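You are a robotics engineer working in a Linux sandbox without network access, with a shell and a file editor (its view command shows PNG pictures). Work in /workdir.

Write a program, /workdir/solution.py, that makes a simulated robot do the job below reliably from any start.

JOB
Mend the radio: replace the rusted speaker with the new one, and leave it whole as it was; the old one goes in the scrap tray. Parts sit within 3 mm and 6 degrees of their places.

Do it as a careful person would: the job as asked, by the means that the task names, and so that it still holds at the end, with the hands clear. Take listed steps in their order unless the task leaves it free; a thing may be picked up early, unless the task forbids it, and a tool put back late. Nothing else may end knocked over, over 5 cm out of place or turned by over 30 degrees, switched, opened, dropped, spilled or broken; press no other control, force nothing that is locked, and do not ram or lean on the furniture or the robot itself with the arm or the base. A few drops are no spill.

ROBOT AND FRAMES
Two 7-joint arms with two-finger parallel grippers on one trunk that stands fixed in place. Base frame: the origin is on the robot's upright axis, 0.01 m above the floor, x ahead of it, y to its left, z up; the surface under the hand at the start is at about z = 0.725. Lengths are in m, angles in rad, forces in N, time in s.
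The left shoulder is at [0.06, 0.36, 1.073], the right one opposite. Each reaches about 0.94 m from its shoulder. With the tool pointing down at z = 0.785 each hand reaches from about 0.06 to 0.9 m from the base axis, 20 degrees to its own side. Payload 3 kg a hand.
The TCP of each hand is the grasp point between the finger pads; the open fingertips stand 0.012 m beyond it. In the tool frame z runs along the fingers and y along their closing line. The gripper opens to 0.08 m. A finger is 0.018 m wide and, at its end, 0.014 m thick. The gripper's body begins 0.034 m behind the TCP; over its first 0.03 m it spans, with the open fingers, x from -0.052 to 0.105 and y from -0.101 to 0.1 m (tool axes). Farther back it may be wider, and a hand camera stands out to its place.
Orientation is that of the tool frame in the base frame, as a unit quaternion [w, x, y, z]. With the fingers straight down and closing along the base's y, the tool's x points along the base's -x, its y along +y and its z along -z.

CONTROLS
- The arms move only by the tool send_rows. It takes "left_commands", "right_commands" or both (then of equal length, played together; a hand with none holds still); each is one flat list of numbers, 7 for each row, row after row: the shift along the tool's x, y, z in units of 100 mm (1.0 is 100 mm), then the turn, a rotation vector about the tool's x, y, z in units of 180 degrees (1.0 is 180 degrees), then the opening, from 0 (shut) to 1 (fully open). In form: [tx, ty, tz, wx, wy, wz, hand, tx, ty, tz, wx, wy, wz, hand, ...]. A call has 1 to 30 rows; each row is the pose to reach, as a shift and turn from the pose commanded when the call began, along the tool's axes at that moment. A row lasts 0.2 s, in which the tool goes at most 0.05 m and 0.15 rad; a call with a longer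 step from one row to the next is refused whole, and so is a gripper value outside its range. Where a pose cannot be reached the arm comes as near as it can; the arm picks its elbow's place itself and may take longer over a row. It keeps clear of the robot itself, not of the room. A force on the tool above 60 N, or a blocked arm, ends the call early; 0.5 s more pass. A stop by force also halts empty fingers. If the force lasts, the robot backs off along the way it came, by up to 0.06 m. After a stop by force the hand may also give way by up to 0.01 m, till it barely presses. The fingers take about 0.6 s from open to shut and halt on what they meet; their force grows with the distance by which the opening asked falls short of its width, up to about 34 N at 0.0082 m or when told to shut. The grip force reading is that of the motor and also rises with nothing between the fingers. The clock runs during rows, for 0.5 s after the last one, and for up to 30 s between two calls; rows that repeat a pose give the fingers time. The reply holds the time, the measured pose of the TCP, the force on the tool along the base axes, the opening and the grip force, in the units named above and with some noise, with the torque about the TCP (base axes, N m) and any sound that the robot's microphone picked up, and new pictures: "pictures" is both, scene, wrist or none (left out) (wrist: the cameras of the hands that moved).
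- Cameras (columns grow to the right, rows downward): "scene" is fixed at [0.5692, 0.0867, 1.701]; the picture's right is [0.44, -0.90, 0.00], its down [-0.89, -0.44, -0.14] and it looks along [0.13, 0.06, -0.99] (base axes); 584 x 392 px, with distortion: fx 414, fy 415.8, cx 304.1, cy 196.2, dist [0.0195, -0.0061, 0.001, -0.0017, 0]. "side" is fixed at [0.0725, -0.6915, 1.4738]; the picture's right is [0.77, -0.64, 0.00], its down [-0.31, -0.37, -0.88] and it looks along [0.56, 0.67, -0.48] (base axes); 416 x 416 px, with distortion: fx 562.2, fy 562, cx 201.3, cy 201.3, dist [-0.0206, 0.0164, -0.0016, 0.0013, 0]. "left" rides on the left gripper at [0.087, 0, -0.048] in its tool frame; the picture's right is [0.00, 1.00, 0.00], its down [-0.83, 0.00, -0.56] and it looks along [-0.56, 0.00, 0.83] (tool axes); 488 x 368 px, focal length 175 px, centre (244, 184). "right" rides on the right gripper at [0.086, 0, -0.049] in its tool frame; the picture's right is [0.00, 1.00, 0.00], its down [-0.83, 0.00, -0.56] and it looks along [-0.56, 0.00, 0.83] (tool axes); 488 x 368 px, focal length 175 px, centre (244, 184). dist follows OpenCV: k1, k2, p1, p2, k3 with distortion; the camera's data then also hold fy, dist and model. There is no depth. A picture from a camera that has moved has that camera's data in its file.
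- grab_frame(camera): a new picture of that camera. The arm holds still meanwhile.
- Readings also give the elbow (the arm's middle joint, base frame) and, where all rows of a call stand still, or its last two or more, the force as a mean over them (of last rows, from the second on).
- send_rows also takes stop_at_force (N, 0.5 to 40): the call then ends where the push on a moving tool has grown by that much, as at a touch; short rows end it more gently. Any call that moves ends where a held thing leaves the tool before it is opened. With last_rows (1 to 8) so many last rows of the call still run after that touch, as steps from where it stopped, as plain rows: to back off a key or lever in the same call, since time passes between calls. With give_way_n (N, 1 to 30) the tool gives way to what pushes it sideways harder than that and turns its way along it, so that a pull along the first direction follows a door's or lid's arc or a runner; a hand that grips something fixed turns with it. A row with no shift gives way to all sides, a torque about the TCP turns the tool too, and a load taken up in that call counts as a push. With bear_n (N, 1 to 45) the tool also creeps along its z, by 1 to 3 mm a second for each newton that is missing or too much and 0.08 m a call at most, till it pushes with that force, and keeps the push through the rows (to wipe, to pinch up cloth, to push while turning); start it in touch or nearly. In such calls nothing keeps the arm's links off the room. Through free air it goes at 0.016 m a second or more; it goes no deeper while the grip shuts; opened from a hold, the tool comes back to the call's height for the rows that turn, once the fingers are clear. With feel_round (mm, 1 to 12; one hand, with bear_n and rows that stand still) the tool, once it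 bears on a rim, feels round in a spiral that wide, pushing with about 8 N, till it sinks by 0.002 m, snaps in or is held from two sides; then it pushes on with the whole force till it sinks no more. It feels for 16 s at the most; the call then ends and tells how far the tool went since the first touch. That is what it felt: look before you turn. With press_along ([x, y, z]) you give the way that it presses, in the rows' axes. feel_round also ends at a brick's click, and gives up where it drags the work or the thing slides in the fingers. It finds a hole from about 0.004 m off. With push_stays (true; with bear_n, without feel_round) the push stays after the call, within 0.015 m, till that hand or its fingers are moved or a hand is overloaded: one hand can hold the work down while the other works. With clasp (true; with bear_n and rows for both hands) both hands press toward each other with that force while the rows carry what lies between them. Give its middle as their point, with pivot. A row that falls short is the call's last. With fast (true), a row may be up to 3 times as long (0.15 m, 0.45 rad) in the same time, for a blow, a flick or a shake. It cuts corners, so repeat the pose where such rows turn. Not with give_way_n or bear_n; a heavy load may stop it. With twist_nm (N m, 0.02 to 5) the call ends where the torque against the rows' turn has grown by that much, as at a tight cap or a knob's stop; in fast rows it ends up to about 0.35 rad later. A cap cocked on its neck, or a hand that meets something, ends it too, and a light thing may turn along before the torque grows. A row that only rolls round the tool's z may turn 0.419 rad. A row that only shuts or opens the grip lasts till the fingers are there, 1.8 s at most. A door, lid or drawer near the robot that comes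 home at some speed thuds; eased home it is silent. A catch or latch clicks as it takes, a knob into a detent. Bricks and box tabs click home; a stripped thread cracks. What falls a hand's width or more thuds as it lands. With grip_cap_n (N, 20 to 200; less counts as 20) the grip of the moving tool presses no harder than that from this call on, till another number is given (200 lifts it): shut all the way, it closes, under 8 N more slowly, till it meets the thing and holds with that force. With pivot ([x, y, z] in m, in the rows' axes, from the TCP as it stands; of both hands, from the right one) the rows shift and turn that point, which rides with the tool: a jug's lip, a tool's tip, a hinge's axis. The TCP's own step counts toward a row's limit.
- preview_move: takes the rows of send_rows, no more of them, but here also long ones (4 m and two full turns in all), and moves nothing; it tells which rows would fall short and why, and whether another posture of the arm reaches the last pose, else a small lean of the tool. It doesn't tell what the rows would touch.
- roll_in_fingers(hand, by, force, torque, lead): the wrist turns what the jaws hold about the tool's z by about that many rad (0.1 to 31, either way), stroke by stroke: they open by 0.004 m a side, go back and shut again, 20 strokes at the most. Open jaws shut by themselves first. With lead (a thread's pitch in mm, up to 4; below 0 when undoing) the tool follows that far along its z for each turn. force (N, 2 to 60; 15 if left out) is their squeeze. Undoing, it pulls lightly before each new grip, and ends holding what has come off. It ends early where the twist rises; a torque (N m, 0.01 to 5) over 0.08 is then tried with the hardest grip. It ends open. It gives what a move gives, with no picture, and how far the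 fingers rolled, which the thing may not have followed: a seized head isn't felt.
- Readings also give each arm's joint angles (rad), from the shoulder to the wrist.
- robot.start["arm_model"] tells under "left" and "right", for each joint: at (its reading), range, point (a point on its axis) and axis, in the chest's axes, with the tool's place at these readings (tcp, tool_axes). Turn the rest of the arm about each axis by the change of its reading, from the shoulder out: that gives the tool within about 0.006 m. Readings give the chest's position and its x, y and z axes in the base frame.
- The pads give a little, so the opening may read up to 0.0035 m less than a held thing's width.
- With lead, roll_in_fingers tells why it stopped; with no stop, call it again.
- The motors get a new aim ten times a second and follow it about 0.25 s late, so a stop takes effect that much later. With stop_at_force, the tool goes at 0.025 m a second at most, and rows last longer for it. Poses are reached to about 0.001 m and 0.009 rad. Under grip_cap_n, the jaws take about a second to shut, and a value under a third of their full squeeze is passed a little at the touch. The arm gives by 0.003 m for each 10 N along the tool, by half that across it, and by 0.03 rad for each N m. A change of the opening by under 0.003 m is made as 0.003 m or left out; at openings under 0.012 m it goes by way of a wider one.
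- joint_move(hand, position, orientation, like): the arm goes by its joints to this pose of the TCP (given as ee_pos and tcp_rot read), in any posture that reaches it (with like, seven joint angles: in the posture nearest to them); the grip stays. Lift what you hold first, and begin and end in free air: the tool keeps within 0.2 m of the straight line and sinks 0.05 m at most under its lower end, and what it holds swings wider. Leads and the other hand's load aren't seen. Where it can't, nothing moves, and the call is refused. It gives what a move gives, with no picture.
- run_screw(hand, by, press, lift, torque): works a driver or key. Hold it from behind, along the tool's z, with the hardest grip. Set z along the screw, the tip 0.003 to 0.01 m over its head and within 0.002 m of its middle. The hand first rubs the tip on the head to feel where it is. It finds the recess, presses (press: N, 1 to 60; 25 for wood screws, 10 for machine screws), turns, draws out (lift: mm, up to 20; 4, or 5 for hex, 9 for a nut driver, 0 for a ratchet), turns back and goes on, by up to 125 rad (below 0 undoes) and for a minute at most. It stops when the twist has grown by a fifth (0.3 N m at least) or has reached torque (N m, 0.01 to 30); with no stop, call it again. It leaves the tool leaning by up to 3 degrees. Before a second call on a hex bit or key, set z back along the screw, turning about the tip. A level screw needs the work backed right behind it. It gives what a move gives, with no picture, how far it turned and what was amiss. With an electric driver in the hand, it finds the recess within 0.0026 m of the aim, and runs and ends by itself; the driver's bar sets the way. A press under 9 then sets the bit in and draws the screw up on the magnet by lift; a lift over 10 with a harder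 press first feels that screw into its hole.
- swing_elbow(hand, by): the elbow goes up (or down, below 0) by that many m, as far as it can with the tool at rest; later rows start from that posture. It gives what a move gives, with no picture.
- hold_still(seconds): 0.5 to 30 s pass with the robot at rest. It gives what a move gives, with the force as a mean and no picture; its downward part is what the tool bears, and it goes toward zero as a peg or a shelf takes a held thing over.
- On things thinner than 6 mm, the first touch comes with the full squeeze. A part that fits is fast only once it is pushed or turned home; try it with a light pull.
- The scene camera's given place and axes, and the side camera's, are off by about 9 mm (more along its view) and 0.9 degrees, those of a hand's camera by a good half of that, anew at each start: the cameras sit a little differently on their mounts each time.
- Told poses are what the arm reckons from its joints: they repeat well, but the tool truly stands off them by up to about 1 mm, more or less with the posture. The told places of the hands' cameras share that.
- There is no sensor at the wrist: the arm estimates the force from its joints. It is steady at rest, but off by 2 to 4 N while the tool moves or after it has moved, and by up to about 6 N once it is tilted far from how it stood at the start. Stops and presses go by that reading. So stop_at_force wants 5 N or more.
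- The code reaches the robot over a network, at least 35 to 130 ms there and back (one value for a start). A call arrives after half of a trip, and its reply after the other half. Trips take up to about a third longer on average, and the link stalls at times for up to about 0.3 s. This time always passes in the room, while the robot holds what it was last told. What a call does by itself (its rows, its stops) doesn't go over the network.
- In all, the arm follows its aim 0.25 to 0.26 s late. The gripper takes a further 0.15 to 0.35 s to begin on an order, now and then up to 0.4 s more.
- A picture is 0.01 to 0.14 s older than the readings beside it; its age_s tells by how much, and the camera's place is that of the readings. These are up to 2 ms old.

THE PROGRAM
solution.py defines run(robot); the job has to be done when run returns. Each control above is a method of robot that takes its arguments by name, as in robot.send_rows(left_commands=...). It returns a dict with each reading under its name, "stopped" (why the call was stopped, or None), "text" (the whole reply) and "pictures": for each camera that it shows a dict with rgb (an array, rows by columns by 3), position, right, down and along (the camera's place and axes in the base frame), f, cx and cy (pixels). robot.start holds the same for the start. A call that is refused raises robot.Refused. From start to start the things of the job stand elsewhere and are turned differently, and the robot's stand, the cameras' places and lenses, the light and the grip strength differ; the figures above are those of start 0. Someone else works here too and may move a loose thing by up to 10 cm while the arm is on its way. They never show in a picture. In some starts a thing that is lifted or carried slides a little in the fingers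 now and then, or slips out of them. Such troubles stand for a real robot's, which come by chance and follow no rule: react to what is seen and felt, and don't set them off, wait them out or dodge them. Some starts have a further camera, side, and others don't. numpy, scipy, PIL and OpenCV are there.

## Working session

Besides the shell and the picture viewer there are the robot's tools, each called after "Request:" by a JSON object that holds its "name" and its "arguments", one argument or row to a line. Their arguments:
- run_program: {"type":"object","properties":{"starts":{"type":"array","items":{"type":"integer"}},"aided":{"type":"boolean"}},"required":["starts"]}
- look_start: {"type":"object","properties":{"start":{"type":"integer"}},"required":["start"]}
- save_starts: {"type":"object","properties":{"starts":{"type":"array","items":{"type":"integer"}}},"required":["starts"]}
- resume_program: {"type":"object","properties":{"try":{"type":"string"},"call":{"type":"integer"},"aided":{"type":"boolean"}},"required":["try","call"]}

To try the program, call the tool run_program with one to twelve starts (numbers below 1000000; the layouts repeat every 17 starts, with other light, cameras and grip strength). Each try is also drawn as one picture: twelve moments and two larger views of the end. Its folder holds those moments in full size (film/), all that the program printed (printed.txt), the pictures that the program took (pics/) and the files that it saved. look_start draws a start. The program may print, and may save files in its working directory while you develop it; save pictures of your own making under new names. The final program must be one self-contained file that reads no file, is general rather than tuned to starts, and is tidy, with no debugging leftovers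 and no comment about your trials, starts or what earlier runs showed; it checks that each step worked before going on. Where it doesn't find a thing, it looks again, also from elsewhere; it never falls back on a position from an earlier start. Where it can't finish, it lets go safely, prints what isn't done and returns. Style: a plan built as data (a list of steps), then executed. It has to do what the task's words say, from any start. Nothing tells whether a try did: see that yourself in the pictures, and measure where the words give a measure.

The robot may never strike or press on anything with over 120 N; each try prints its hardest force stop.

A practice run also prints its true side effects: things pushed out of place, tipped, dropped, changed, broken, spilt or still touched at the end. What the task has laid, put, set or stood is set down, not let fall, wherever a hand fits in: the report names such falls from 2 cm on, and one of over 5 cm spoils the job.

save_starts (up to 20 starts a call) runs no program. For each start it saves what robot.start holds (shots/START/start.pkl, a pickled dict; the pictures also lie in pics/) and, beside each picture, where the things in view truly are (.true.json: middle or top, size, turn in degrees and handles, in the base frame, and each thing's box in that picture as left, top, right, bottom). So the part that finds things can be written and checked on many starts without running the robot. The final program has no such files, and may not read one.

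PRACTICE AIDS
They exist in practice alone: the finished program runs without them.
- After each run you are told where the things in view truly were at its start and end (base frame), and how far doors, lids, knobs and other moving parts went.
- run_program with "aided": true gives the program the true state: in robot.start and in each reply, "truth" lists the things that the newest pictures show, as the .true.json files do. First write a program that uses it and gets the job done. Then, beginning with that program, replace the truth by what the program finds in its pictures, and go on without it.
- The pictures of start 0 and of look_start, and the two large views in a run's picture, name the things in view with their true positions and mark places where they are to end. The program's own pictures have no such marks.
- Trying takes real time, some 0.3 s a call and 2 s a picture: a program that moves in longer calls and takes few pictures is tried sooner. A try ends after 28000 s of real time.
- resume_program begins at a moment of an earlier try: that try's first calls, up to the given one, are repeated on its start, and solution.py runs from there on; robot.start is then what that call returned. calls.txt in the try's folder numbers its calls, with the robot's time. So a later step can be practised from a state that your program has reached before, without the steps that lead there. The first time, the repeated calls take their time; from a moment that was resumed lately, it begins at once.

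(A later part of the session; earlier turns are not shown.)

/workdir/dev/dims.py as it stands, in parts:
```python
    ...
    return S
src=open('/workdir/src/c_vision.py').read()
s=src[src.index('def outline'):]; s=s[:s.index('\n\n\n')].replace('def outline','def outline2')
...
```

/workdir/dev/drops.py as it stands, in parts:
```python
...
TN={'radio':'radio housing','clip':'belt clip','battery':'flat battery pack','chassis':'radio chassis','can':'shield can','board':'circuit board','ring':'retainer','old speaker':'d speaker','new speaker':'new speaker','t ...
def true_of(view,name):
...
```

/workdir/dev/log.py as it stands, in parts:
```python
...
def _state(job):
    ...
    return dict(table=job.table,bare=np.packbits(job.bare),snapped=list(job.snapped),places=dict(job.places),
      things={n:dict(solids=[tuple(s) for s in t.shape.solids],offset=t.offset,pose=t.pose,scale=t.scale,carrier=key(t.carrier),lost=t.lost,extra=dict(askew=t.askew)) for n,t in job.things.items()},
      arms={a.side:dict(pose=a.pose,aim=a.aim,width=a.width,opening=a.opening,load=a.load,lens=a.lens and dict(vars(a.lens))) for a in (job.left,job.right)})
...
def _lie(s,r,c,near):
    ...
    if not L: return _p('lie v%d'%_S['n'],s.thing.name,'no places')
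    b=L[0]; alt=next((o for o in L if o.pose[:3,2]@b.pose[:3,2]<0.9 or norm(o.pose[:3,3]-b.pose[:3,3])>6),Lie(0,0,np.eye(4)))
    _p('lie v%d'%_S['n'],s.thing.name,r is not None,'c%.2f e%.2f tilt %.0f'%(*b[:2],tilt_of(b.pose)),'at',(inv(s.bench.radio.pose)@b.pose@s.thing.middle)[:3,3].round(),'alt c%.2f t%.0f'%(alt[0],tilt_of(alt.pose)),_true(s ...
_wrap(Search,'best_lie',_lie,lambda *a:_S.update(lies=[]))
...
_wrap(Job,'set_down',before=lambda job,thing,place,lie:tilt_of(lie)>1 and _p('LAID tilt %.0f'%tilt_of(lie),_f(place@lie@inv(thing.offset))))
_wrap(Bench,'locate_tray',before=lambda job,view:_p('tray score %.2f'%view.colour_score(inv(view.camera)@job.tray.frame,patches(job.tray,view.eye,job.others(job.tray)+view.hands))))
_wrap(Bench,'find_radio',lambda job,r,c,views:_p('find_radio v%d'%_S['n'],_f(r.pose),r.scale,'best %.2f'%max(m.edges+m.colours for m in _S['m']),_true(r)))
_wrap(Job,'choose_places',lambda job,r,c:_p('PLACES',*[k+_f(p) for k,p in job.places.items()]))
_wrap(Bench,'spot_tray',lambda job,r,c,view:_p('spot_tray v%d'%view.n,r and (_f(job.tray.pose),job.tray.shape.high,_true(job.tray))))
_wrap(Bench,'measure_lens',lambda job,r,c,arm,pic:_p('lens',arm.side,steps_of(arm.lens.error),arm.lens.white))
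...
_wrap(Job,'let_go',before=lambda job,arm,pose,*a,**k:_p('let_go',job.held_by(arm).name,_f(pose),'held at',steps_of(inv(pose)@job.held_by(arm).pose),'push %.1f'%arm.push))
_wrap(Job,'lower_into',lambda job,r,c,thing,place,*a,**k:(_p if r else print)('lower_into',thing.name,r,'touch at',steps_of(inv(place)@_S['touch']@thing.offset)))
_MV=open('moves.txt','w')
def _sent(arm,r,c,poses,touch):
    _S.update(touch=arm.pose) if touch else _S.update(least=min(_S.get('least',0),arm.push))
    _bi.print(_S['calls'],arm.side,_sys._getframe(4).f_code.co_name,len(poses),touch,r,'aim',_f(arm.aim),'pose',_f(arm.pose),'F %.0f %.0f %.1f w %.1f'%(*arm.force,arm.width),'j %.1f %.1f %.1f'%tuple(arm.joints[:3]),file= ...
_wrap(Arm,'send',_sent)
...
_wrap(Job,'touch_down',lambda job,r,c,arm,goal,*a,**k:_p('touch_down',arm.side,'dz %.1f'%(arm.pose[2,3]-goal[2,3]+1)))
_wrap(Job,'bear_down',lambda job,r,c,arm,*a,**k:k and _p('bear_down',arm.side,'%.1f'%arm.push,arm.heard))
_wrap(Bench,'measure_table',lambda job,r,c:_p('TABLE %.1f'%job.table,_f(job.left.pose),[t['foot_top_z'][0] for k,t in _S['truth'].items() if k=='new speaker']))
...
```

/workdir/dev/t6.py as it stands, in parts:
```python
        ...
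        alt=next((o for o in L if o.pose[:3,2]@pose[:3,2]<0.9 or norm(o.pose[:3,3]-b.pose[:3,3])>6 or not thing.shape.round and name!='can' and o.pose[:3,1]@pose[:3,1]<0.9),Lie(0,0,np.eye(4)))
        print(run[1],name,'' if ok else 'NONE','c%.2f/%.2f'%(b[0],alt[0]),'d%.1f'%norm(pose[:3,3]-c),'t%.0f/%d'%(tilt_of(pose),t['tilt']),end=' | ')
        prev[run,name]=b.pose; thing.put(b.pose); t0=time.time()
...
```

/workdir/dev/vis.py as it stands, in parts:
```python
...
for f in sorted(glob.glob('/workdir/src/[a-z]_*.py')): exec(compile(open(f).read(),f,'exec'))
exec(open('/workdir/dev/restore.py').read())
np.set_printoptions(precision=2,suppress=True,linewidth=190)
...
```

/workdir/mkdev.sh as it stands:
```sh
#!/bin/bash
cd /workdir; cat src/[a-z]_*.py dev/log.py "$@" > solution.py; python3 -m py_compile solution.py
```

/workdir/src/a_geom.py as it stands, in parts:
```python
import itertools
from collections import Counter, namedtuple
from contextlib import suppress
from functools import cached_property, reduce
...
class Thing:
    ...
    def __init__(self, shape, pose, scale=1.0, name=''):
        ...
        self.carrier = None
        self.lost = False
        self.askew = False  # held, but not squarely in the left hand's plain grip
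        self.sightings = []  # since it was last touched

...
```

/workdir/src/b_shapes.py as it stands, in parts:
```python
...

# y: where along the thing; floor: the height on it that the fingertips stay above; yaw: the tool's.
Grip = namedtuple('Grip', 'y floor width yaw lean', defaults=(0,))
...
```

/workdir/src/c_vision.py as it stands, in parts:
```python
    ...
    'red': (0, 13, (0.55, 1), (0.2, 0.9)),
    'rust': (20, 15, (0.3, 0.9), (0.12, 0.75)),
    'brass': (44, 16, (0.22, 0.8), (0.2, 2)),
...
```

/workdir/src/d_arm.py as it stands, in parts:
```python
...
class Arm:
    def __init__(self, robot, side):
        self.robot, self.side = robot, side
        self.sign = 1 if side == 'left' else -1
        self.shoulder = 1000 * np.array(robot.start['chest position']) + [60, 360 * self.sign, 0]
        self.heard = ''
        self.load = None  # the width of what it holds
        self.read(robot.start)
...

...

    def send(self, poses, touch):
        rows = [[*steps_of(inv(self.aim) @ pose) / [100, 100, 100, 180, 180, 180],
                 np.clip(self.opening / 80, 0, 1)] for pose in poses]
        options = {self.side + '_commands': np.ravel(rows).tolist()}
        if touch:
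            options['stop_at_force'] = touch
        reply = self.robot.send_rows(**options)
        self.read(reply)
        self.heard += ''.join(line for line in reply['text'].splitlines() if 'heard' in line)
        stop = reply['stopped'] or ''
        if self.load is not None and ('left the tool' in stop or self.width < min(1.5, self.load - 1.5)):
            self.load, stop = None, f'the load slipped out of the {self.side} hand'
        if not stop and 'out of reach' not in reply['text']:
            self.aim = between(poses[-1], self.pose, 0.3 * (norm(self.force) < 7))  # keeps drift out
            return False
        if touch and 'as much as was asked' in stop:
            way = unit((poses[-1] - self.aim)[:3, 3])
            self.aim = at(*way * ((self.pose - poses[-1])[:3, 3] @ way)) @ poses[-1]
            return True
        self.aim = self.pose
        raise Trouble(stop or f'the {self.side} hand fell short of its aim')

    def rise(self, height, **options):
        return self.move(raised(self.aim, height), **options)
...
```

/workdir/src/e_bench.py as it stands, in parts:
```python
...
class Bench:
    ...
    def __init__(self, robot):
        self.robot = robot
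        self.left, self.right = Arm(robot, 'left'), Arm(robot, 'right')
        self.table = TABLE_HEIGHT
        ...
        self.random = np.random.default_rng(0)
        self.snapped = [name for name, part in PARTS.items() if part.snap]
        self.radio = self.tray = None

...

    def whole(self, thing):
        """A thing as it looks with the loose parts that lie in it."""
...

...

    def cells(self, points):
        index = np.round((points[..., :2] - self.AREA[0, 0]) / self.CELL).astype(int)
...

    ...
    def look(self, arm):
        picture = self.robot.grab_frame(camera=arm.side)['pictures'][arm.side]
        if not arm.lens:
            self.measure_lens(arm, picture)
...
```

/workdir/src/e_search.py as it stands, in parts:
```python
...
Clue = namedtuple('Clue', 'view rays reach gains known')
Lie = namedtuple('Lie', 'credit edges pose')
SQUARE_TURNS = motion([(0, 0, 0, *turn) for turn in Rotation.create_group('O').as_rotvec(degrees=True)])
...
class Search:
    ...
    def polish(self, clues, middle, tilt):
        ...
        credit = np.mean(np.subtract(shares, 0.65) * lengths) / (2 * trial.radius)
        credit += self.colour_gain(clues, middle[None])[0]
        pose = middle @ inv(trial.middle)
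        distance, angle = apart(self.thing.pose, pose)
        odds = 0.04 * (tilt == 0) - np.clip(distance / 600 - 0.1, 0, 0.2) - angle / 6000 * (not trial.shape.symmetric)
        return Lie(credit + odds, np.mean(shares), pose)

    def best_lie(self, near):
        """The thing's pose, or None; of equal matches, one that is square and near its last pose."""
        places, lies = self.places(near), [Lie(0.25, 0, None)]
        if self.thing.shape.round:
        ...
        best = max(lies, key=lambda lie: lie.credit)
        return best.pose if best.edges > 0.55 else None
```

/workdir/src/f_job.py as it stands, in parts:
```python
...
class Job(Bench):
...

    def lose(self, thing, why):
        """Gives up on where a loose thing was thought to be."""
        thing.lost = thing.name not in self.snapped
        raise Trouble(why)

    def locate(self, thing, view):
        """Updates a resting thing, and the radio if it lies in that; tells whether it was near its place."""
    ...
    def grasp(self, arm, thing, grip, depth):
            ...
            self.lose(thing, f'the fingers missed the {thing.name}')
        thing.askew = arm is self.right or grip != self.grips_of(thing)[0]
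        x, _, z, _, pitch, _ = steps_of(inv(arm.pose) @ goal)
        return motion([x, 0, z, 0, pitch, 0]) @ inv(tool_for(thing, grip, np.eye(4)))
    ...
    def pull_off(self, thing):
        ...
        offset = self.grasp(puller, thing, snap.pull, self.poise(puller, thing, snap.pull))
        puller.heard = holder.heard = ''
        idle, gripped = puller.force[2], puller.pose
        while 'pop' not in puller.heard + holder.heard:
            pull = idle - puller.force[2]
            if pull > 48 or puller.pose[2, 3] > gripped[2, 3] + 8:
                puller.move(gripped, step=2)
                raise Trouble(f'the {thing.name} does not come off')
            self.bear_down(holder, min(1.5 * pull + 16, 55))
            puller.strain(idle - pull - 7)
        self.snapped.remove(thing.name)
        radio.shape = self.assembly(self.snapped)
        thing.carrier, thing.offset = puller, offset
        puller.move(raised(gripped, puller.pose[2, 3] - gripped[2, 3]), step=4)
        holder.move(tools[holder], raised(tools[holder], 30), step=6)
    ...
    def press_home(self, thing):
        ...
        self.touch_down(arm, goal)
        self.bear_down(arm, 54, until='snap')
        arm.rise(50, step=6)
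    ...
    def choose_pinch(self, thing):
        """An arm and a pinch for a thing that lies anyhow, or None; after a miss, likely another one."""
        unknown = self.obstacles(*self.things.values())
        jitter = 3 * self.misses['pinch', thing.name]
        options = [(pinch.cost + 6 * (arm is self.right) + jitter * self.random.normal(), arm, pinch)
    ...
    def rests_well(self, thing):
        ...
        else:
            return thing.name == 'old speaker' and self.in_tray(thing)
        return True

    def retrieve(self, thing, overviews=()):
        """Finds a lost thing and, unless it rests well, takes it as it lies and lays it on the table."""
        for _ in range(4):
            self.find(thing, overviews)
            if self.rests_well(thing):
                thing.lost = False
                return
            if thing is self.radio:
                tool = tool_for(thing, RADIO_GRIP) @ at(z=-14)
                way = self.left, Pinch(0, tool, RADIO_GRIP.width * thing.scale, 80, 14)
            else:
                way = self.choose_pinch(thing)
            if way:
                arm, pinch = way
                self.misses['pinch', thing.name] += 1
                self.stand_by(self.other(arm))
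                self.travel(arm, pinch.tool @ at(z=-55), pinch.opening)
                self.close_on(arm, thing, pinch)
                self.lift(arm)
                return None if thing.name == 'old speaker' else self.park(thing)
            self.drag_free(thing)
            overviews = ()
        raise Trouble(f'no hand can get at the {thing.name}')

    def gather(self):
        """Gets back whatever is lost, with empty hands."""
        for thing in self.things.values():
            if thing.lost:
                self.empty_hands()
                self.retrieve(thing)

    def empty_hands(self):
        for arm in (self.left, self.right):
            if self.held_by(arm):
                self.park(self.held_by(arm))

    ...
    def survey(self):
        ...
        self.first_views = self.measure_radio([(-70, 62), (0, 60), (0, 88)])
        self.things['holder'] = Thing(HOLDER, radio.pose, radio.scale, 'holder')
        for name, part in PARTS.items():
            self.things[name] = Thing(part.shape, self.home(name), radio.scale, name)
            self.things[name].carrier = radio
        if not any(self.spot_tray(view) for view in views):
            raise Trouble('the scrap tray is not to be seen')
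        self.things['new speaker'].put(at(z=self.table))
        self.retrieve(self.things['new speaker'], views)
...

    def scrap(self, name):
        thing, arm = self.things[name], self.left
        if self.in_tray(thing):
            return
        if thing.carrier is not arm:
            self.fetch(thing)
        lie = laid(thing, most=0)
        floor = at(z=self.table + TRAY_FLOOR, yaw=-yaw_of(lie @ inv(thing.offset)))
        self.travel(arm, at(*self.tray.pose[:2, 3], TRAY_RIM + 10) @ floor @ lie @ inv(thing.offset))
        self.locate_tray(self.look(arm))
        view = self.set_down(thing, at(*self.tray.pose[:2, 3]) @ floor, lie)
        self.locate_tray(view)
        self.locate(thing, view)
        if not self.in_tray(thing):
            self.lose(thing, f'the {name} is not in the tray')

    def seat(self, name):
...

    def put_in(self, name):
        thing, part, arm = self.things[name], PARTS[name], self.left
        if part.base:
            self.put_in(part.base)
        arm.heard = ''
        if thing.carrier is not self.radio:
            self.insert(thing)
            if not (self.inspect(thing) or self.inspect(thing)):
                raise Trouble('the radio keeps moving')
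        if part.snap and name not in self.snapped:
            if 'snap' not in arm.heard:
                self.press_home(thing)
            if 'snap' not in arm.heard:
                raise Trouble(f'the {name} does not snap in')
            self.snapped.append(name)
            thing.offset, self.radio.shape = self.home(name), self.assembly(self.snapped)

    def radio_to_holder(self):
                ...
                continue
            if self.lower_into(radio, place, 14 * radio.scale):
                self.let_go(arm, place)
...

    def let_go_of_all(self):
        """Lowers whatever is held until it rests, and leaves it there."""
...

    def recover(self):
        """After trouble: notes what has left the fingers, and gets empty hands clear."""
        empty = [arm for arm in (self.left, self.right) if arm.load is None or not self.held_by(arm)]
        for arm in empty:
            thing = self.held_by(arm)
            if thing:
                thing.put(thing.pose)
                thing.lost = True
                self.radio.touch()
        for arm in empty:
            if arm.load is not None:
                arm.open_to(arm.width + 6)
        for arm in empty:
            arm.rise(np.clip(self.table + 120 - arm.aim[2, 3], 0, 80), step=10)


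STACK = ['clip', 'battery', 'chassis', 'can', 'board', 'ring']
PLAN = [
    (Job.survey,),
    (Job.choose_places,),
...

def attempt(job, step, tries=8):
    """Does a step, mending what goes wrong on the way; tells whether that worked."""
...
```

```bash
cd /workdir; cat > tmp/e.py <<'E'
import sys; sys.path.insert(0,'/workdir/dev')
from ed import *
sub('a_geom',"import itertools\n","import itertools\nimport re\n")
sub('a_geom',"""        self.lost = False
""","""        self.lost = False
        self.fallen = False  # no hand has taken it since it slipped
""")
sub('c_vision',"'rust': (20, 15,","'rust': (23, 11.5,")
sub('d_arm',"""    def __init__(self, robot, side):
        self.robot, self.side = robot, side""","""    def __init__(self, robot, side, hear):
        self.robot, self.side, self.hear = robot, side, hear""")
sub('d_arm',"""        self.heard = ''
""","")
fn('d_arm','send','''
    def send(self, poses, touch):
        rows = [[*steps_of(inv(self.aim) @ pose) / [100, 100, 100, 180, 180, 180],
                 np.clip(self.opening / 80, 0, 1)] for pose in poses]
        options = {self.side + '_commands': np.ravel(rows).tolist()}
        if touch:
            options['stop_at_force'] = touch
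        reply = self.robot.send_rows(**options)
        self.read(reply)
        self.hear(reply['text'])
        stop = reply['stopped'] or ''
        if self.load and ('left the tool' in stop or abs(self.width - self.load) > min(6, 0.8 * self.load)):
            self.load, stop = None, f'the load slipped in the {self.side} hand'
        if not stop and 'out of reach' not in reply['text']:
            self.aim = between(poses[-1], self.pose, 0.3 * (norm(self.force) < 8))  # keeps drift out
            return False
        if touch and 'as much as was asked' in stop:
            way, gone = ((pose - self.aim)[:3, 3] for pose in (poses[-1], self.pose))
            self.aim = between(self.aim, poses[-1], gone @ way / max(way @ way, 1))
            return True
        self.aim = self.pose
        raise Trouble(stop or f'the {self.side} hand fell short of its aim')
''')
sub('e_bench',"Arm(robot, 'left'), Arm(robot, 'right')","Arm(robot, 'left', self.hear), Arm(robot, 'right', self.hear)")
sub('e_bench',"        self.snapped = [name for name, part in PARTS.items() if part.snap]\n","        self.snapped = SNAP_FITS\n")
sub('e_bench','''    def whole(self, thing):''','''    def count_snaps(self, change):
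        self.snapped = SNAP_FITS[:max(len(self.snapped) + change, 0)]
        self.radio.shape = self.assembly(self.snapped)

    def hear(self, text):
        """A snap fit snaps as it shuts and pops as it opens."""
        for sound in re.findall('snap|pop', ''.join(re.findall('heard.*', text))):
            self.count_snaps(1 if sound == 'snap' else -1)

    def whole(self, thing):''')
sub('e_bench',"""        picture = self.robot.grab_frame(camera=arm.side)['pictures'][arm.side]
""","""        reply = self.robot.grab_frame(camera=arm.side)
        picture = reply['pictures'][arm.side]
        self.hear(reply['text'])
""")
s=open('/workdir/src/b_shapes.py').read().rstrip('\n')
open('/workdir/src/b_shapes.py','w').write(s+"\nSNAP_FITS = ['chassis', 'battery', 'clip']  # from the inside out\n\n\n")
sub('e_search',"Lie = namedtuple('Lie', 'credit edges pose')","Lie = namedtuple('Lie', 'credit edges colours pose')")
sub('e_search',"""        credit += self.colour_gain(clues, middle[None])[0]
""","""        colours = self.colour_gain(clues, middle[None])[0]
""")
sub('e_search',"return Lie(credit + odds, np.mean(shares), pose)","return Lie(credit + colours + odds, np.mean(shares), colours, pose)")
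sub('e_search',"[Lie(0.25, 0, None)]","[Lie(0, 0, 0, None)]")
sub('e_search',"return best.pose if best.edges > 0.55 else None","return best.pose if best.colours > 0.1 and best.edges + best.colours > 0.75 else None")

sub('f_job',"""        thing.askew = arm is self.right or grip != self.grips_of(thing)[0]
""","""        thing.askew, thing.fallen = arm is self.right or grip != self.grips_of(thing)[0], False
""")
fn('f_job','lower_into','''
    def lower_into(self, thing, place, entry, pitch=0):
        """Lowers a held thing between its guides, one end first with a pitch; tells whether it got down."""
        arm = thing.carrier
        nudge = np.multiply(NUDGES[self.misses['fit', thing.name] % len(NUDGES)], 0.9)
        goal = place @ inv(thing.offset) @ at(*nudge)
        start = raised(goal, entry + 3) @ motion([0, 0, 0, 0, pitch, 0])
        arm.move(raised(start, 8))
        if not arm.move(start, step=4, touch=7):
            arm.settle(start, 0.5)
            arm.move(raised(goal, -1), step=2.5, touch=7)
        self.radio.touch()
        gap = (thing.points - thing.moved_to(place).points)[:, 2].max()
        if gap < (2 if thing is self.radio else 2.7) or thing.name in self.snapped:
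            return True
        self.misses['fit', thing.name] += 1
        arm.rise(entry + 10, step=5)
        return False
''')
fn('f_job','bear_down','''
    def bear_down(self, arm, force):
        """Presses harder and harder with touching fingers, up to a force or until a snap fit gives."""
        snapped = self.snapped
        for _ in range(12):
            if norm(arm.force) > force - 3 or self.snapped != snapped:
                break
            arm.strain(force)
''')
sub('f_job',"""        puller.heard = holder.heard = ''
        idle, gripped = puller.force[2], puller.pose
        while 'pop' not in puller.heard + holder.heard:
            pull = idle - puller.force[2]
            if pull > 48 or puller.pose[2, 3] > gripped[2, 3] + 8:
                puller.move(gripped, step=2)
                raise Trouble(f'the {thing.name} does not come off')
            self.bear_down(holder, min(1.5 * pull + 16, 55))
            puller.strain(idle - pull - 7)
        self.snapped.remove(thing.name)
        radio.shape = self.assembly(self.snapped)
""","""        idle, gripped = puller.force[2], puller.pose
        while thing.name in self.snapped:
            pull, risen = idle - puller.force[2], puller.pose[2, 3] > gripped[2, 3] + 7
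            if risen and pull < 4:
                self.count_snaps(-1)
            elif risen or pull > 48:
                puller.move(gripped, step=2)
                raise Trouble(f'the {thing.name} does not come off')
            else:
                self.bear_down(holder, min(1.5 * pull + 16, 55))
                puller.strain(idle - pull - 7)
""")
sub('f_job',"self.bear_down(arm, 54, until='snap')","""if thing.name not in self.snapped:
            self.bear_down(arm, 54)""")
sub('f_job',"""            return thing.name == 'old speaker' and self.in_tray(thing)
        return True""","""            return False
        return True""")
fn('f_job','retrieve','''
    def retrieve(self, thing, overviews=()):
        """Finds a lost thing and, unless it rests well, takes it as it lies and lays it on the table."""
        for _ in range(4):
            self.find(thing, overviews)
            way = None if self.rests_well(thing) else self.choose_pinch(thing)
            if self.rests_well(thing) or self.scrapped(thing) and not (way and thing.fallen):
                thing.lost = False
                return
            if way:
                arm, pinch = way
                self.misses['pinch', thing.name] += 1
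                thing.fallen = False
                self.stand_by(self.other(arm))
                self.travel(arm, pinch.tool @ at(z=-55), pinch.opening)
                self.close_on(arm, thing, pinch)
                self.lift(arm)
                return None if thing.name == 'old speaker' else self.park(thing)
            self.drag_free(thing)
            overviews = ()
        raise Trouble(f'no hand can get at the {thing.name}')
''')
sub('f_job',"""        unknown = self.obstacles(*self.things.values())
        jitter""","""        if thing is self.radio and tilt_of(thing.pose) < 35:
            tool = tool_for(thing, RADIO_GRIP) @ at(z=-14)
            return self.left, Pinch(0, tool, RADIO_GRIP.width * thing.scale, 80, 14)
        unknown = self.obstacles(*self.things.values())
        jitter""")
fn('f_job','in_tray','''
    def scrapped(self, thing):
        points = carry(inv(self.tray.pose), thing.points)
        return (thing.name == 'old speaker' and not thing.carrier and points[:, 2].mean() < TRAY_RIM
                and np.all(np.abs(points[:, :2]) < self.tray.shape.high[:2]))
''')
fn('f_job','gather','''
    def gather(self):
        """Gets back whatever is lost, with empty hands."""
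        for thing in self.things.values():
            if thing.lost:
                self.empty_hands()
                if thing is self.tray:
                    self.find_tray(self.lookouts(thing.pose[:2, 3]))
                else:
                    self.retrieve(thing)
''')
sub('f_job',"""        self.things['holder'] = Thing(HOLDER, radio.pose, radio.scale, 'holder')
""","""        self.things['holder'] = Thing(HOLDER, radio.pose, radio.scale, 'holder')
        self.find_tray(views)
""")
sub('f_job',"""        if not any(self.spot_tray(view) for view in views):
            raise Trouble('the scrap tray is not to be seen')
""","")
fn('e_bench','locate_tray','''
    def check_tray(self, view):
        spots = patches(self.tray, view.eye, self.others(self.tray) + view.hands)
        if view.colour_score(inv(view.camera) @ self.tray.frame, spots) < 0.6:
            self.lose(self.tray, 'the scrap tray is not where it was')
''')
fn('e_bench','spot_tray','''
    def find_tray(self, views):
        """Notes where the tray is, by the first picture that shows it whole."""
        for view in views:
            red = np.uint8(view.colour_at('red', self.plane(TRAY_RIM)) == 1)
            for blob in self.blobs(cv2.morphologyEx(red, cv2.MORPH_CLOSE, np.ones((3, 3))), 4000):
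                (x, y), sides, yaw = cv2.minAreaRect(np.float32(blob))
                if min(sides) > 65 and max(sides) < 150:
                    shape = tray_shape(*np.divide(sides, 2) + 2)
                    self.things['tray'] = self.tray = Thing(shape, at(x, y, self.table, yaw), name='tray')
                    return
        raise Trouble('the scrap tray is not to be seen')
''')
sub('b_shapes',"""# y: where along the thing;""","""
def tray_shape(a, b):
    walls = [(a, (b - 4, b)), (a, (-b, 4 - b)), ((a - 4, a), b), ((-a, 4 - a), b)]
    return Shape(box(a, b, (0, TRAY_FLOOR), 'red'), *[box(x, y, (0, TRAY_RIM), 'red') for x, y in walls])


# y: where along the thing;""")
fn('f_job','lose','')
sub('e_bench',"""    def cells(self, points):""",'''    def lose(self, thing, why):
        """Gives up on where a loose thing was thought to be."""
        thing.lost = True
        raise Trouble(why)

    def cells(self, points):''')
fn('f_job','scrap','''
    def scrap(self, name):
        thing, arm = self.things[name], self.left
        if not self.scrapped(thing):
            if thing.carrier is not arm:
                self.fetch(thing)
            lie = laid(thing, most=0)
            floor = at(*self.tray.pose[:2, 3], self.table + TRAY_FLOOR, -yaw_of(lie @ inv(thing.offset)))
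            self.travel(arm, raised(floor, TRAY_RIM + 10) @ lie @ inv(thing.offset))
            self.check_tray(self.look(arm))
            view = self.set_down(thing, floor, lie)
            self.check_tray(view)
            self.locate(thing, view)
        if not self.scrapped(thing):
            self.lose(thing, f'the {name} is not in the tray')
''')
fn('f_job','put_in','''
    def put_in(self, name):
        thing, part = self.things[name], PARTS[name]
        if part.base:
            self.put_in(part.base)
        if thing.carrier is not self.radio or thing.fallen:
            self.insert(thing)
            if not (self.inspect(thing) or self.inspect(thing)):
                raise Trouble('the radio keeps moving')
        if part.snap and name not in self.snapped:
            self.press_home(thing)
            if name not in self.snapped:
                self.pick_up(thing)
                raise Trouble(f'the {name} does not snap in')
        if part.snap:
            thing.offset = self.home(name)
''')
sub('f_job',"self.lower_into(radio, place, 14 * radio.scale)","self.lower_into(radio, place, 14 * radio.scale + 1, pitch=4)")
fn('f_job','let_go_of_all','''
    def release(self, arm):
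        """Lowers whatever is between the shut fingers until it rests, and leaves it there."""
        if arm.opening == 0 and arm.width > 1:
            arm.open_to(0)
        if arm.opening == 0 and arm.width > 1:
            arm.rise(self.table - arm.aim[2, 3], step=5, touch=7)
            arm.open_to(arm.width + 8)

    def let_go_of_all(self):
        for arm in (self.left, self.right):
            self.release(arm)
''')
fn('f_job','recover','''
    def recover(self):
        """After trouble: notes what has left the fingers, and gets the hands without a load clear."""
        free = [arm for arm in (self.left, self.right) if not (arm.load and self.held_by(arm))]
        for name, thing in self.things.items():
            if name in self.snapped:
                free += [thing.carrier] * (isinstance(thing.carrier, Arm) and thing.carrier not in free)
                thing.put(self.radio.pose @ self.home(name), self.radio)
                thing.lost = thing.fallen = False
            elif thing.carrier in free:
                thing.put(thing.pose)
                thing.lost = thing.fallen = True
                self.radio.touch()
        for arm in free:
            self.release(arm)
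        for arm in free:
            if arm.aim[2, 3] < self.table + 120:
                arm.rise(min(self.table + 120 - arm.aim[2, 3], 80), step=10)
''')
sub('f_job',"def attempt(job, step, tries=8)","def attempt(job, step, tries=10)")
sub('dev/log.py',"extra=dict(askew=t.askew)","extra=dict(askew=t.askew,fallen=t.fallen)")
sub('dev/log.py',"Lie(0,0,np.eye(4))","Lie(0,0,0,np.eye(4))")
sub('dev/log.py',"'c%.2f e%.2f tilt %.0f'%(*b[:2],","'c%.2f e%.2f g%.2f tilt %.0f'%(*b[:3],")
sub('dev/log.py',"'locate_tray'","'check_tray'")
sub('dev/log.py',"""_wrap(Bench,'spot_tray',lambda job,r,c,view:_p('spot_tray v%d'%view.n,r and (_f(job.tray.pose),job.tray.shape.high,_true(job.tray))))""","""_wrap(Bench,'find_tray',lambda job,r,c,views:_p('find_tray',_f(job.tray.pose),job.tray.shape.high,_true(job.tray)))""")
sub('dev/log.py',"""_wrap(Job,'bear_down',lambda job,r,c,arm,*a,**k:k and _p('bear_down',arm.side,'%.1f'%arm.push,arm.heard))""","""_wrap(Job,'bear_down',lambda job,r,c,arm,f:f==54 and _p('bear_down',arm.side,'%.1f'%arm.push,job.snapped))""")
sub('dev/log.py',"_sys._getframe(4).f_code.co_name","next(n for n in (_sys._getframe(k).f_code.co_name for k in range(5,9)) if n not in ('move','<genexpr>'))")
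sub('dev/t6.py',"Lie(0,0,np.eye(4))","Lie(0,0,0,np.eye(4))")
sub('dev/t6.py',"'c%.2f/%.2f'%(b[0],alt[0])","'c%.2f/%.2f e%.2f g%.2f'%(b[0],alt[0],b[1],b[2])")
E
python3 tmp/e.py; grep -n "heard\|in_tray" src/*.py; cd dev; cat > t8.py <<'E'
from t6 import *
# run:start:lastview:name  -> search again offline
for a in sys.argv[1:]:
    r,s,n,name=a.split(':'); run=(int(r),int(s)); n=int(n); name=next(k for k in TN if k.startswith(name))
    job,_=moment(run,n); views=[moment(run,k)[1] for k in (n-2,n-1,n)]; thing=job.things[name]
    if name!='radio': job.radio.sightings=[]; job.track(job.radio,views[1])
    v=views[1]; near=v.eye+180*v.camera[:3,2]; LI.clear(); ok=Search(job,thing,views).best_lie(near) is not None
    if not LI: print(a,'no places'); continue
    b=max(LI,key=lambda l:l.credit); t=true_of(v,name)
    print(a,ok,'c%.2f e%.2f g%.2f'%b[:3],'t%.0f'%tilt_of(b.pose),t and ('d%.1f'%norm((b.pose@thing.middle)[:3,3]-np.array(t['centre'])*1000),t['tilt']))
    tr=job.whole(thing).moved_to(b.pose); save('/workdir/tmp/a.png',pack([overlay(v,[(inv(v.camera)@tr.frame,outline(tr,v.eye,job.others(thing)+v.hands))],4,pad=25) for v in views],1900))
E
python3 t8.py 36:118:63:old 36:118:94:old 31:107:14:new 31:107:20:new 31:112:20:new 31:112:23:new 31:112:17:new 36:116:113:radio 36:116:121:radio 36:116:100:clip 36:119:64:ring 36:116:108:clip; python3 - <<'E'
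from vis import *
g=pointing_down(-90); print('radio y axis after pitch', (g@motion([0,0,0,0,4,0])@inv(g))[:3,1])
E
```

```text
src/e_bench.py:49:        for sound in re.findall('snap|pop', ''.join(re.findall('heard.*', text))):
36:118:63:old True c0.05 e0.46 g0.44 t0 ('d1.6', 0)
36:118:94:old True c0.17 e0.56 g0.41 t0 ('d0.7', 0)
31:107:14:new False c-0.11 e0.34 g0.24 t90 ('d302.7', 0)
31:107:20:new False c-0.12 e0.49 g0.23 t100 ('d277.0', 0)
31:112:20:new True c0.01 e0.72 g0.15 t137 ('d350.5', 0)
31:112:23:new True c0.02 e0.55 g0.29 t74 ('d309.8', 0)
31:112:17:new False c-0.09 e0.80 g0.00 t54 ('d368.9', 0)
36:116:113:radio True c0.42 e0.74 g0.27 t0 ('d3.5', 0)
36:116:121:radio True c0.56 e0.80 g0.35 t1 ('d3.4', 0)
36:116:100:clip True c0.45 e0.93 g0.22 t0 ('d1.0', 0)
36:119:64:ring True c0.75 e0.93 g0.26 t180 ('d1.2', 180)
36:116:108:clip True c0.59 e0.93 g0.24 t0 ('d1.2', 0)
radio y axis after pitch [0.   1.   0.07]
```

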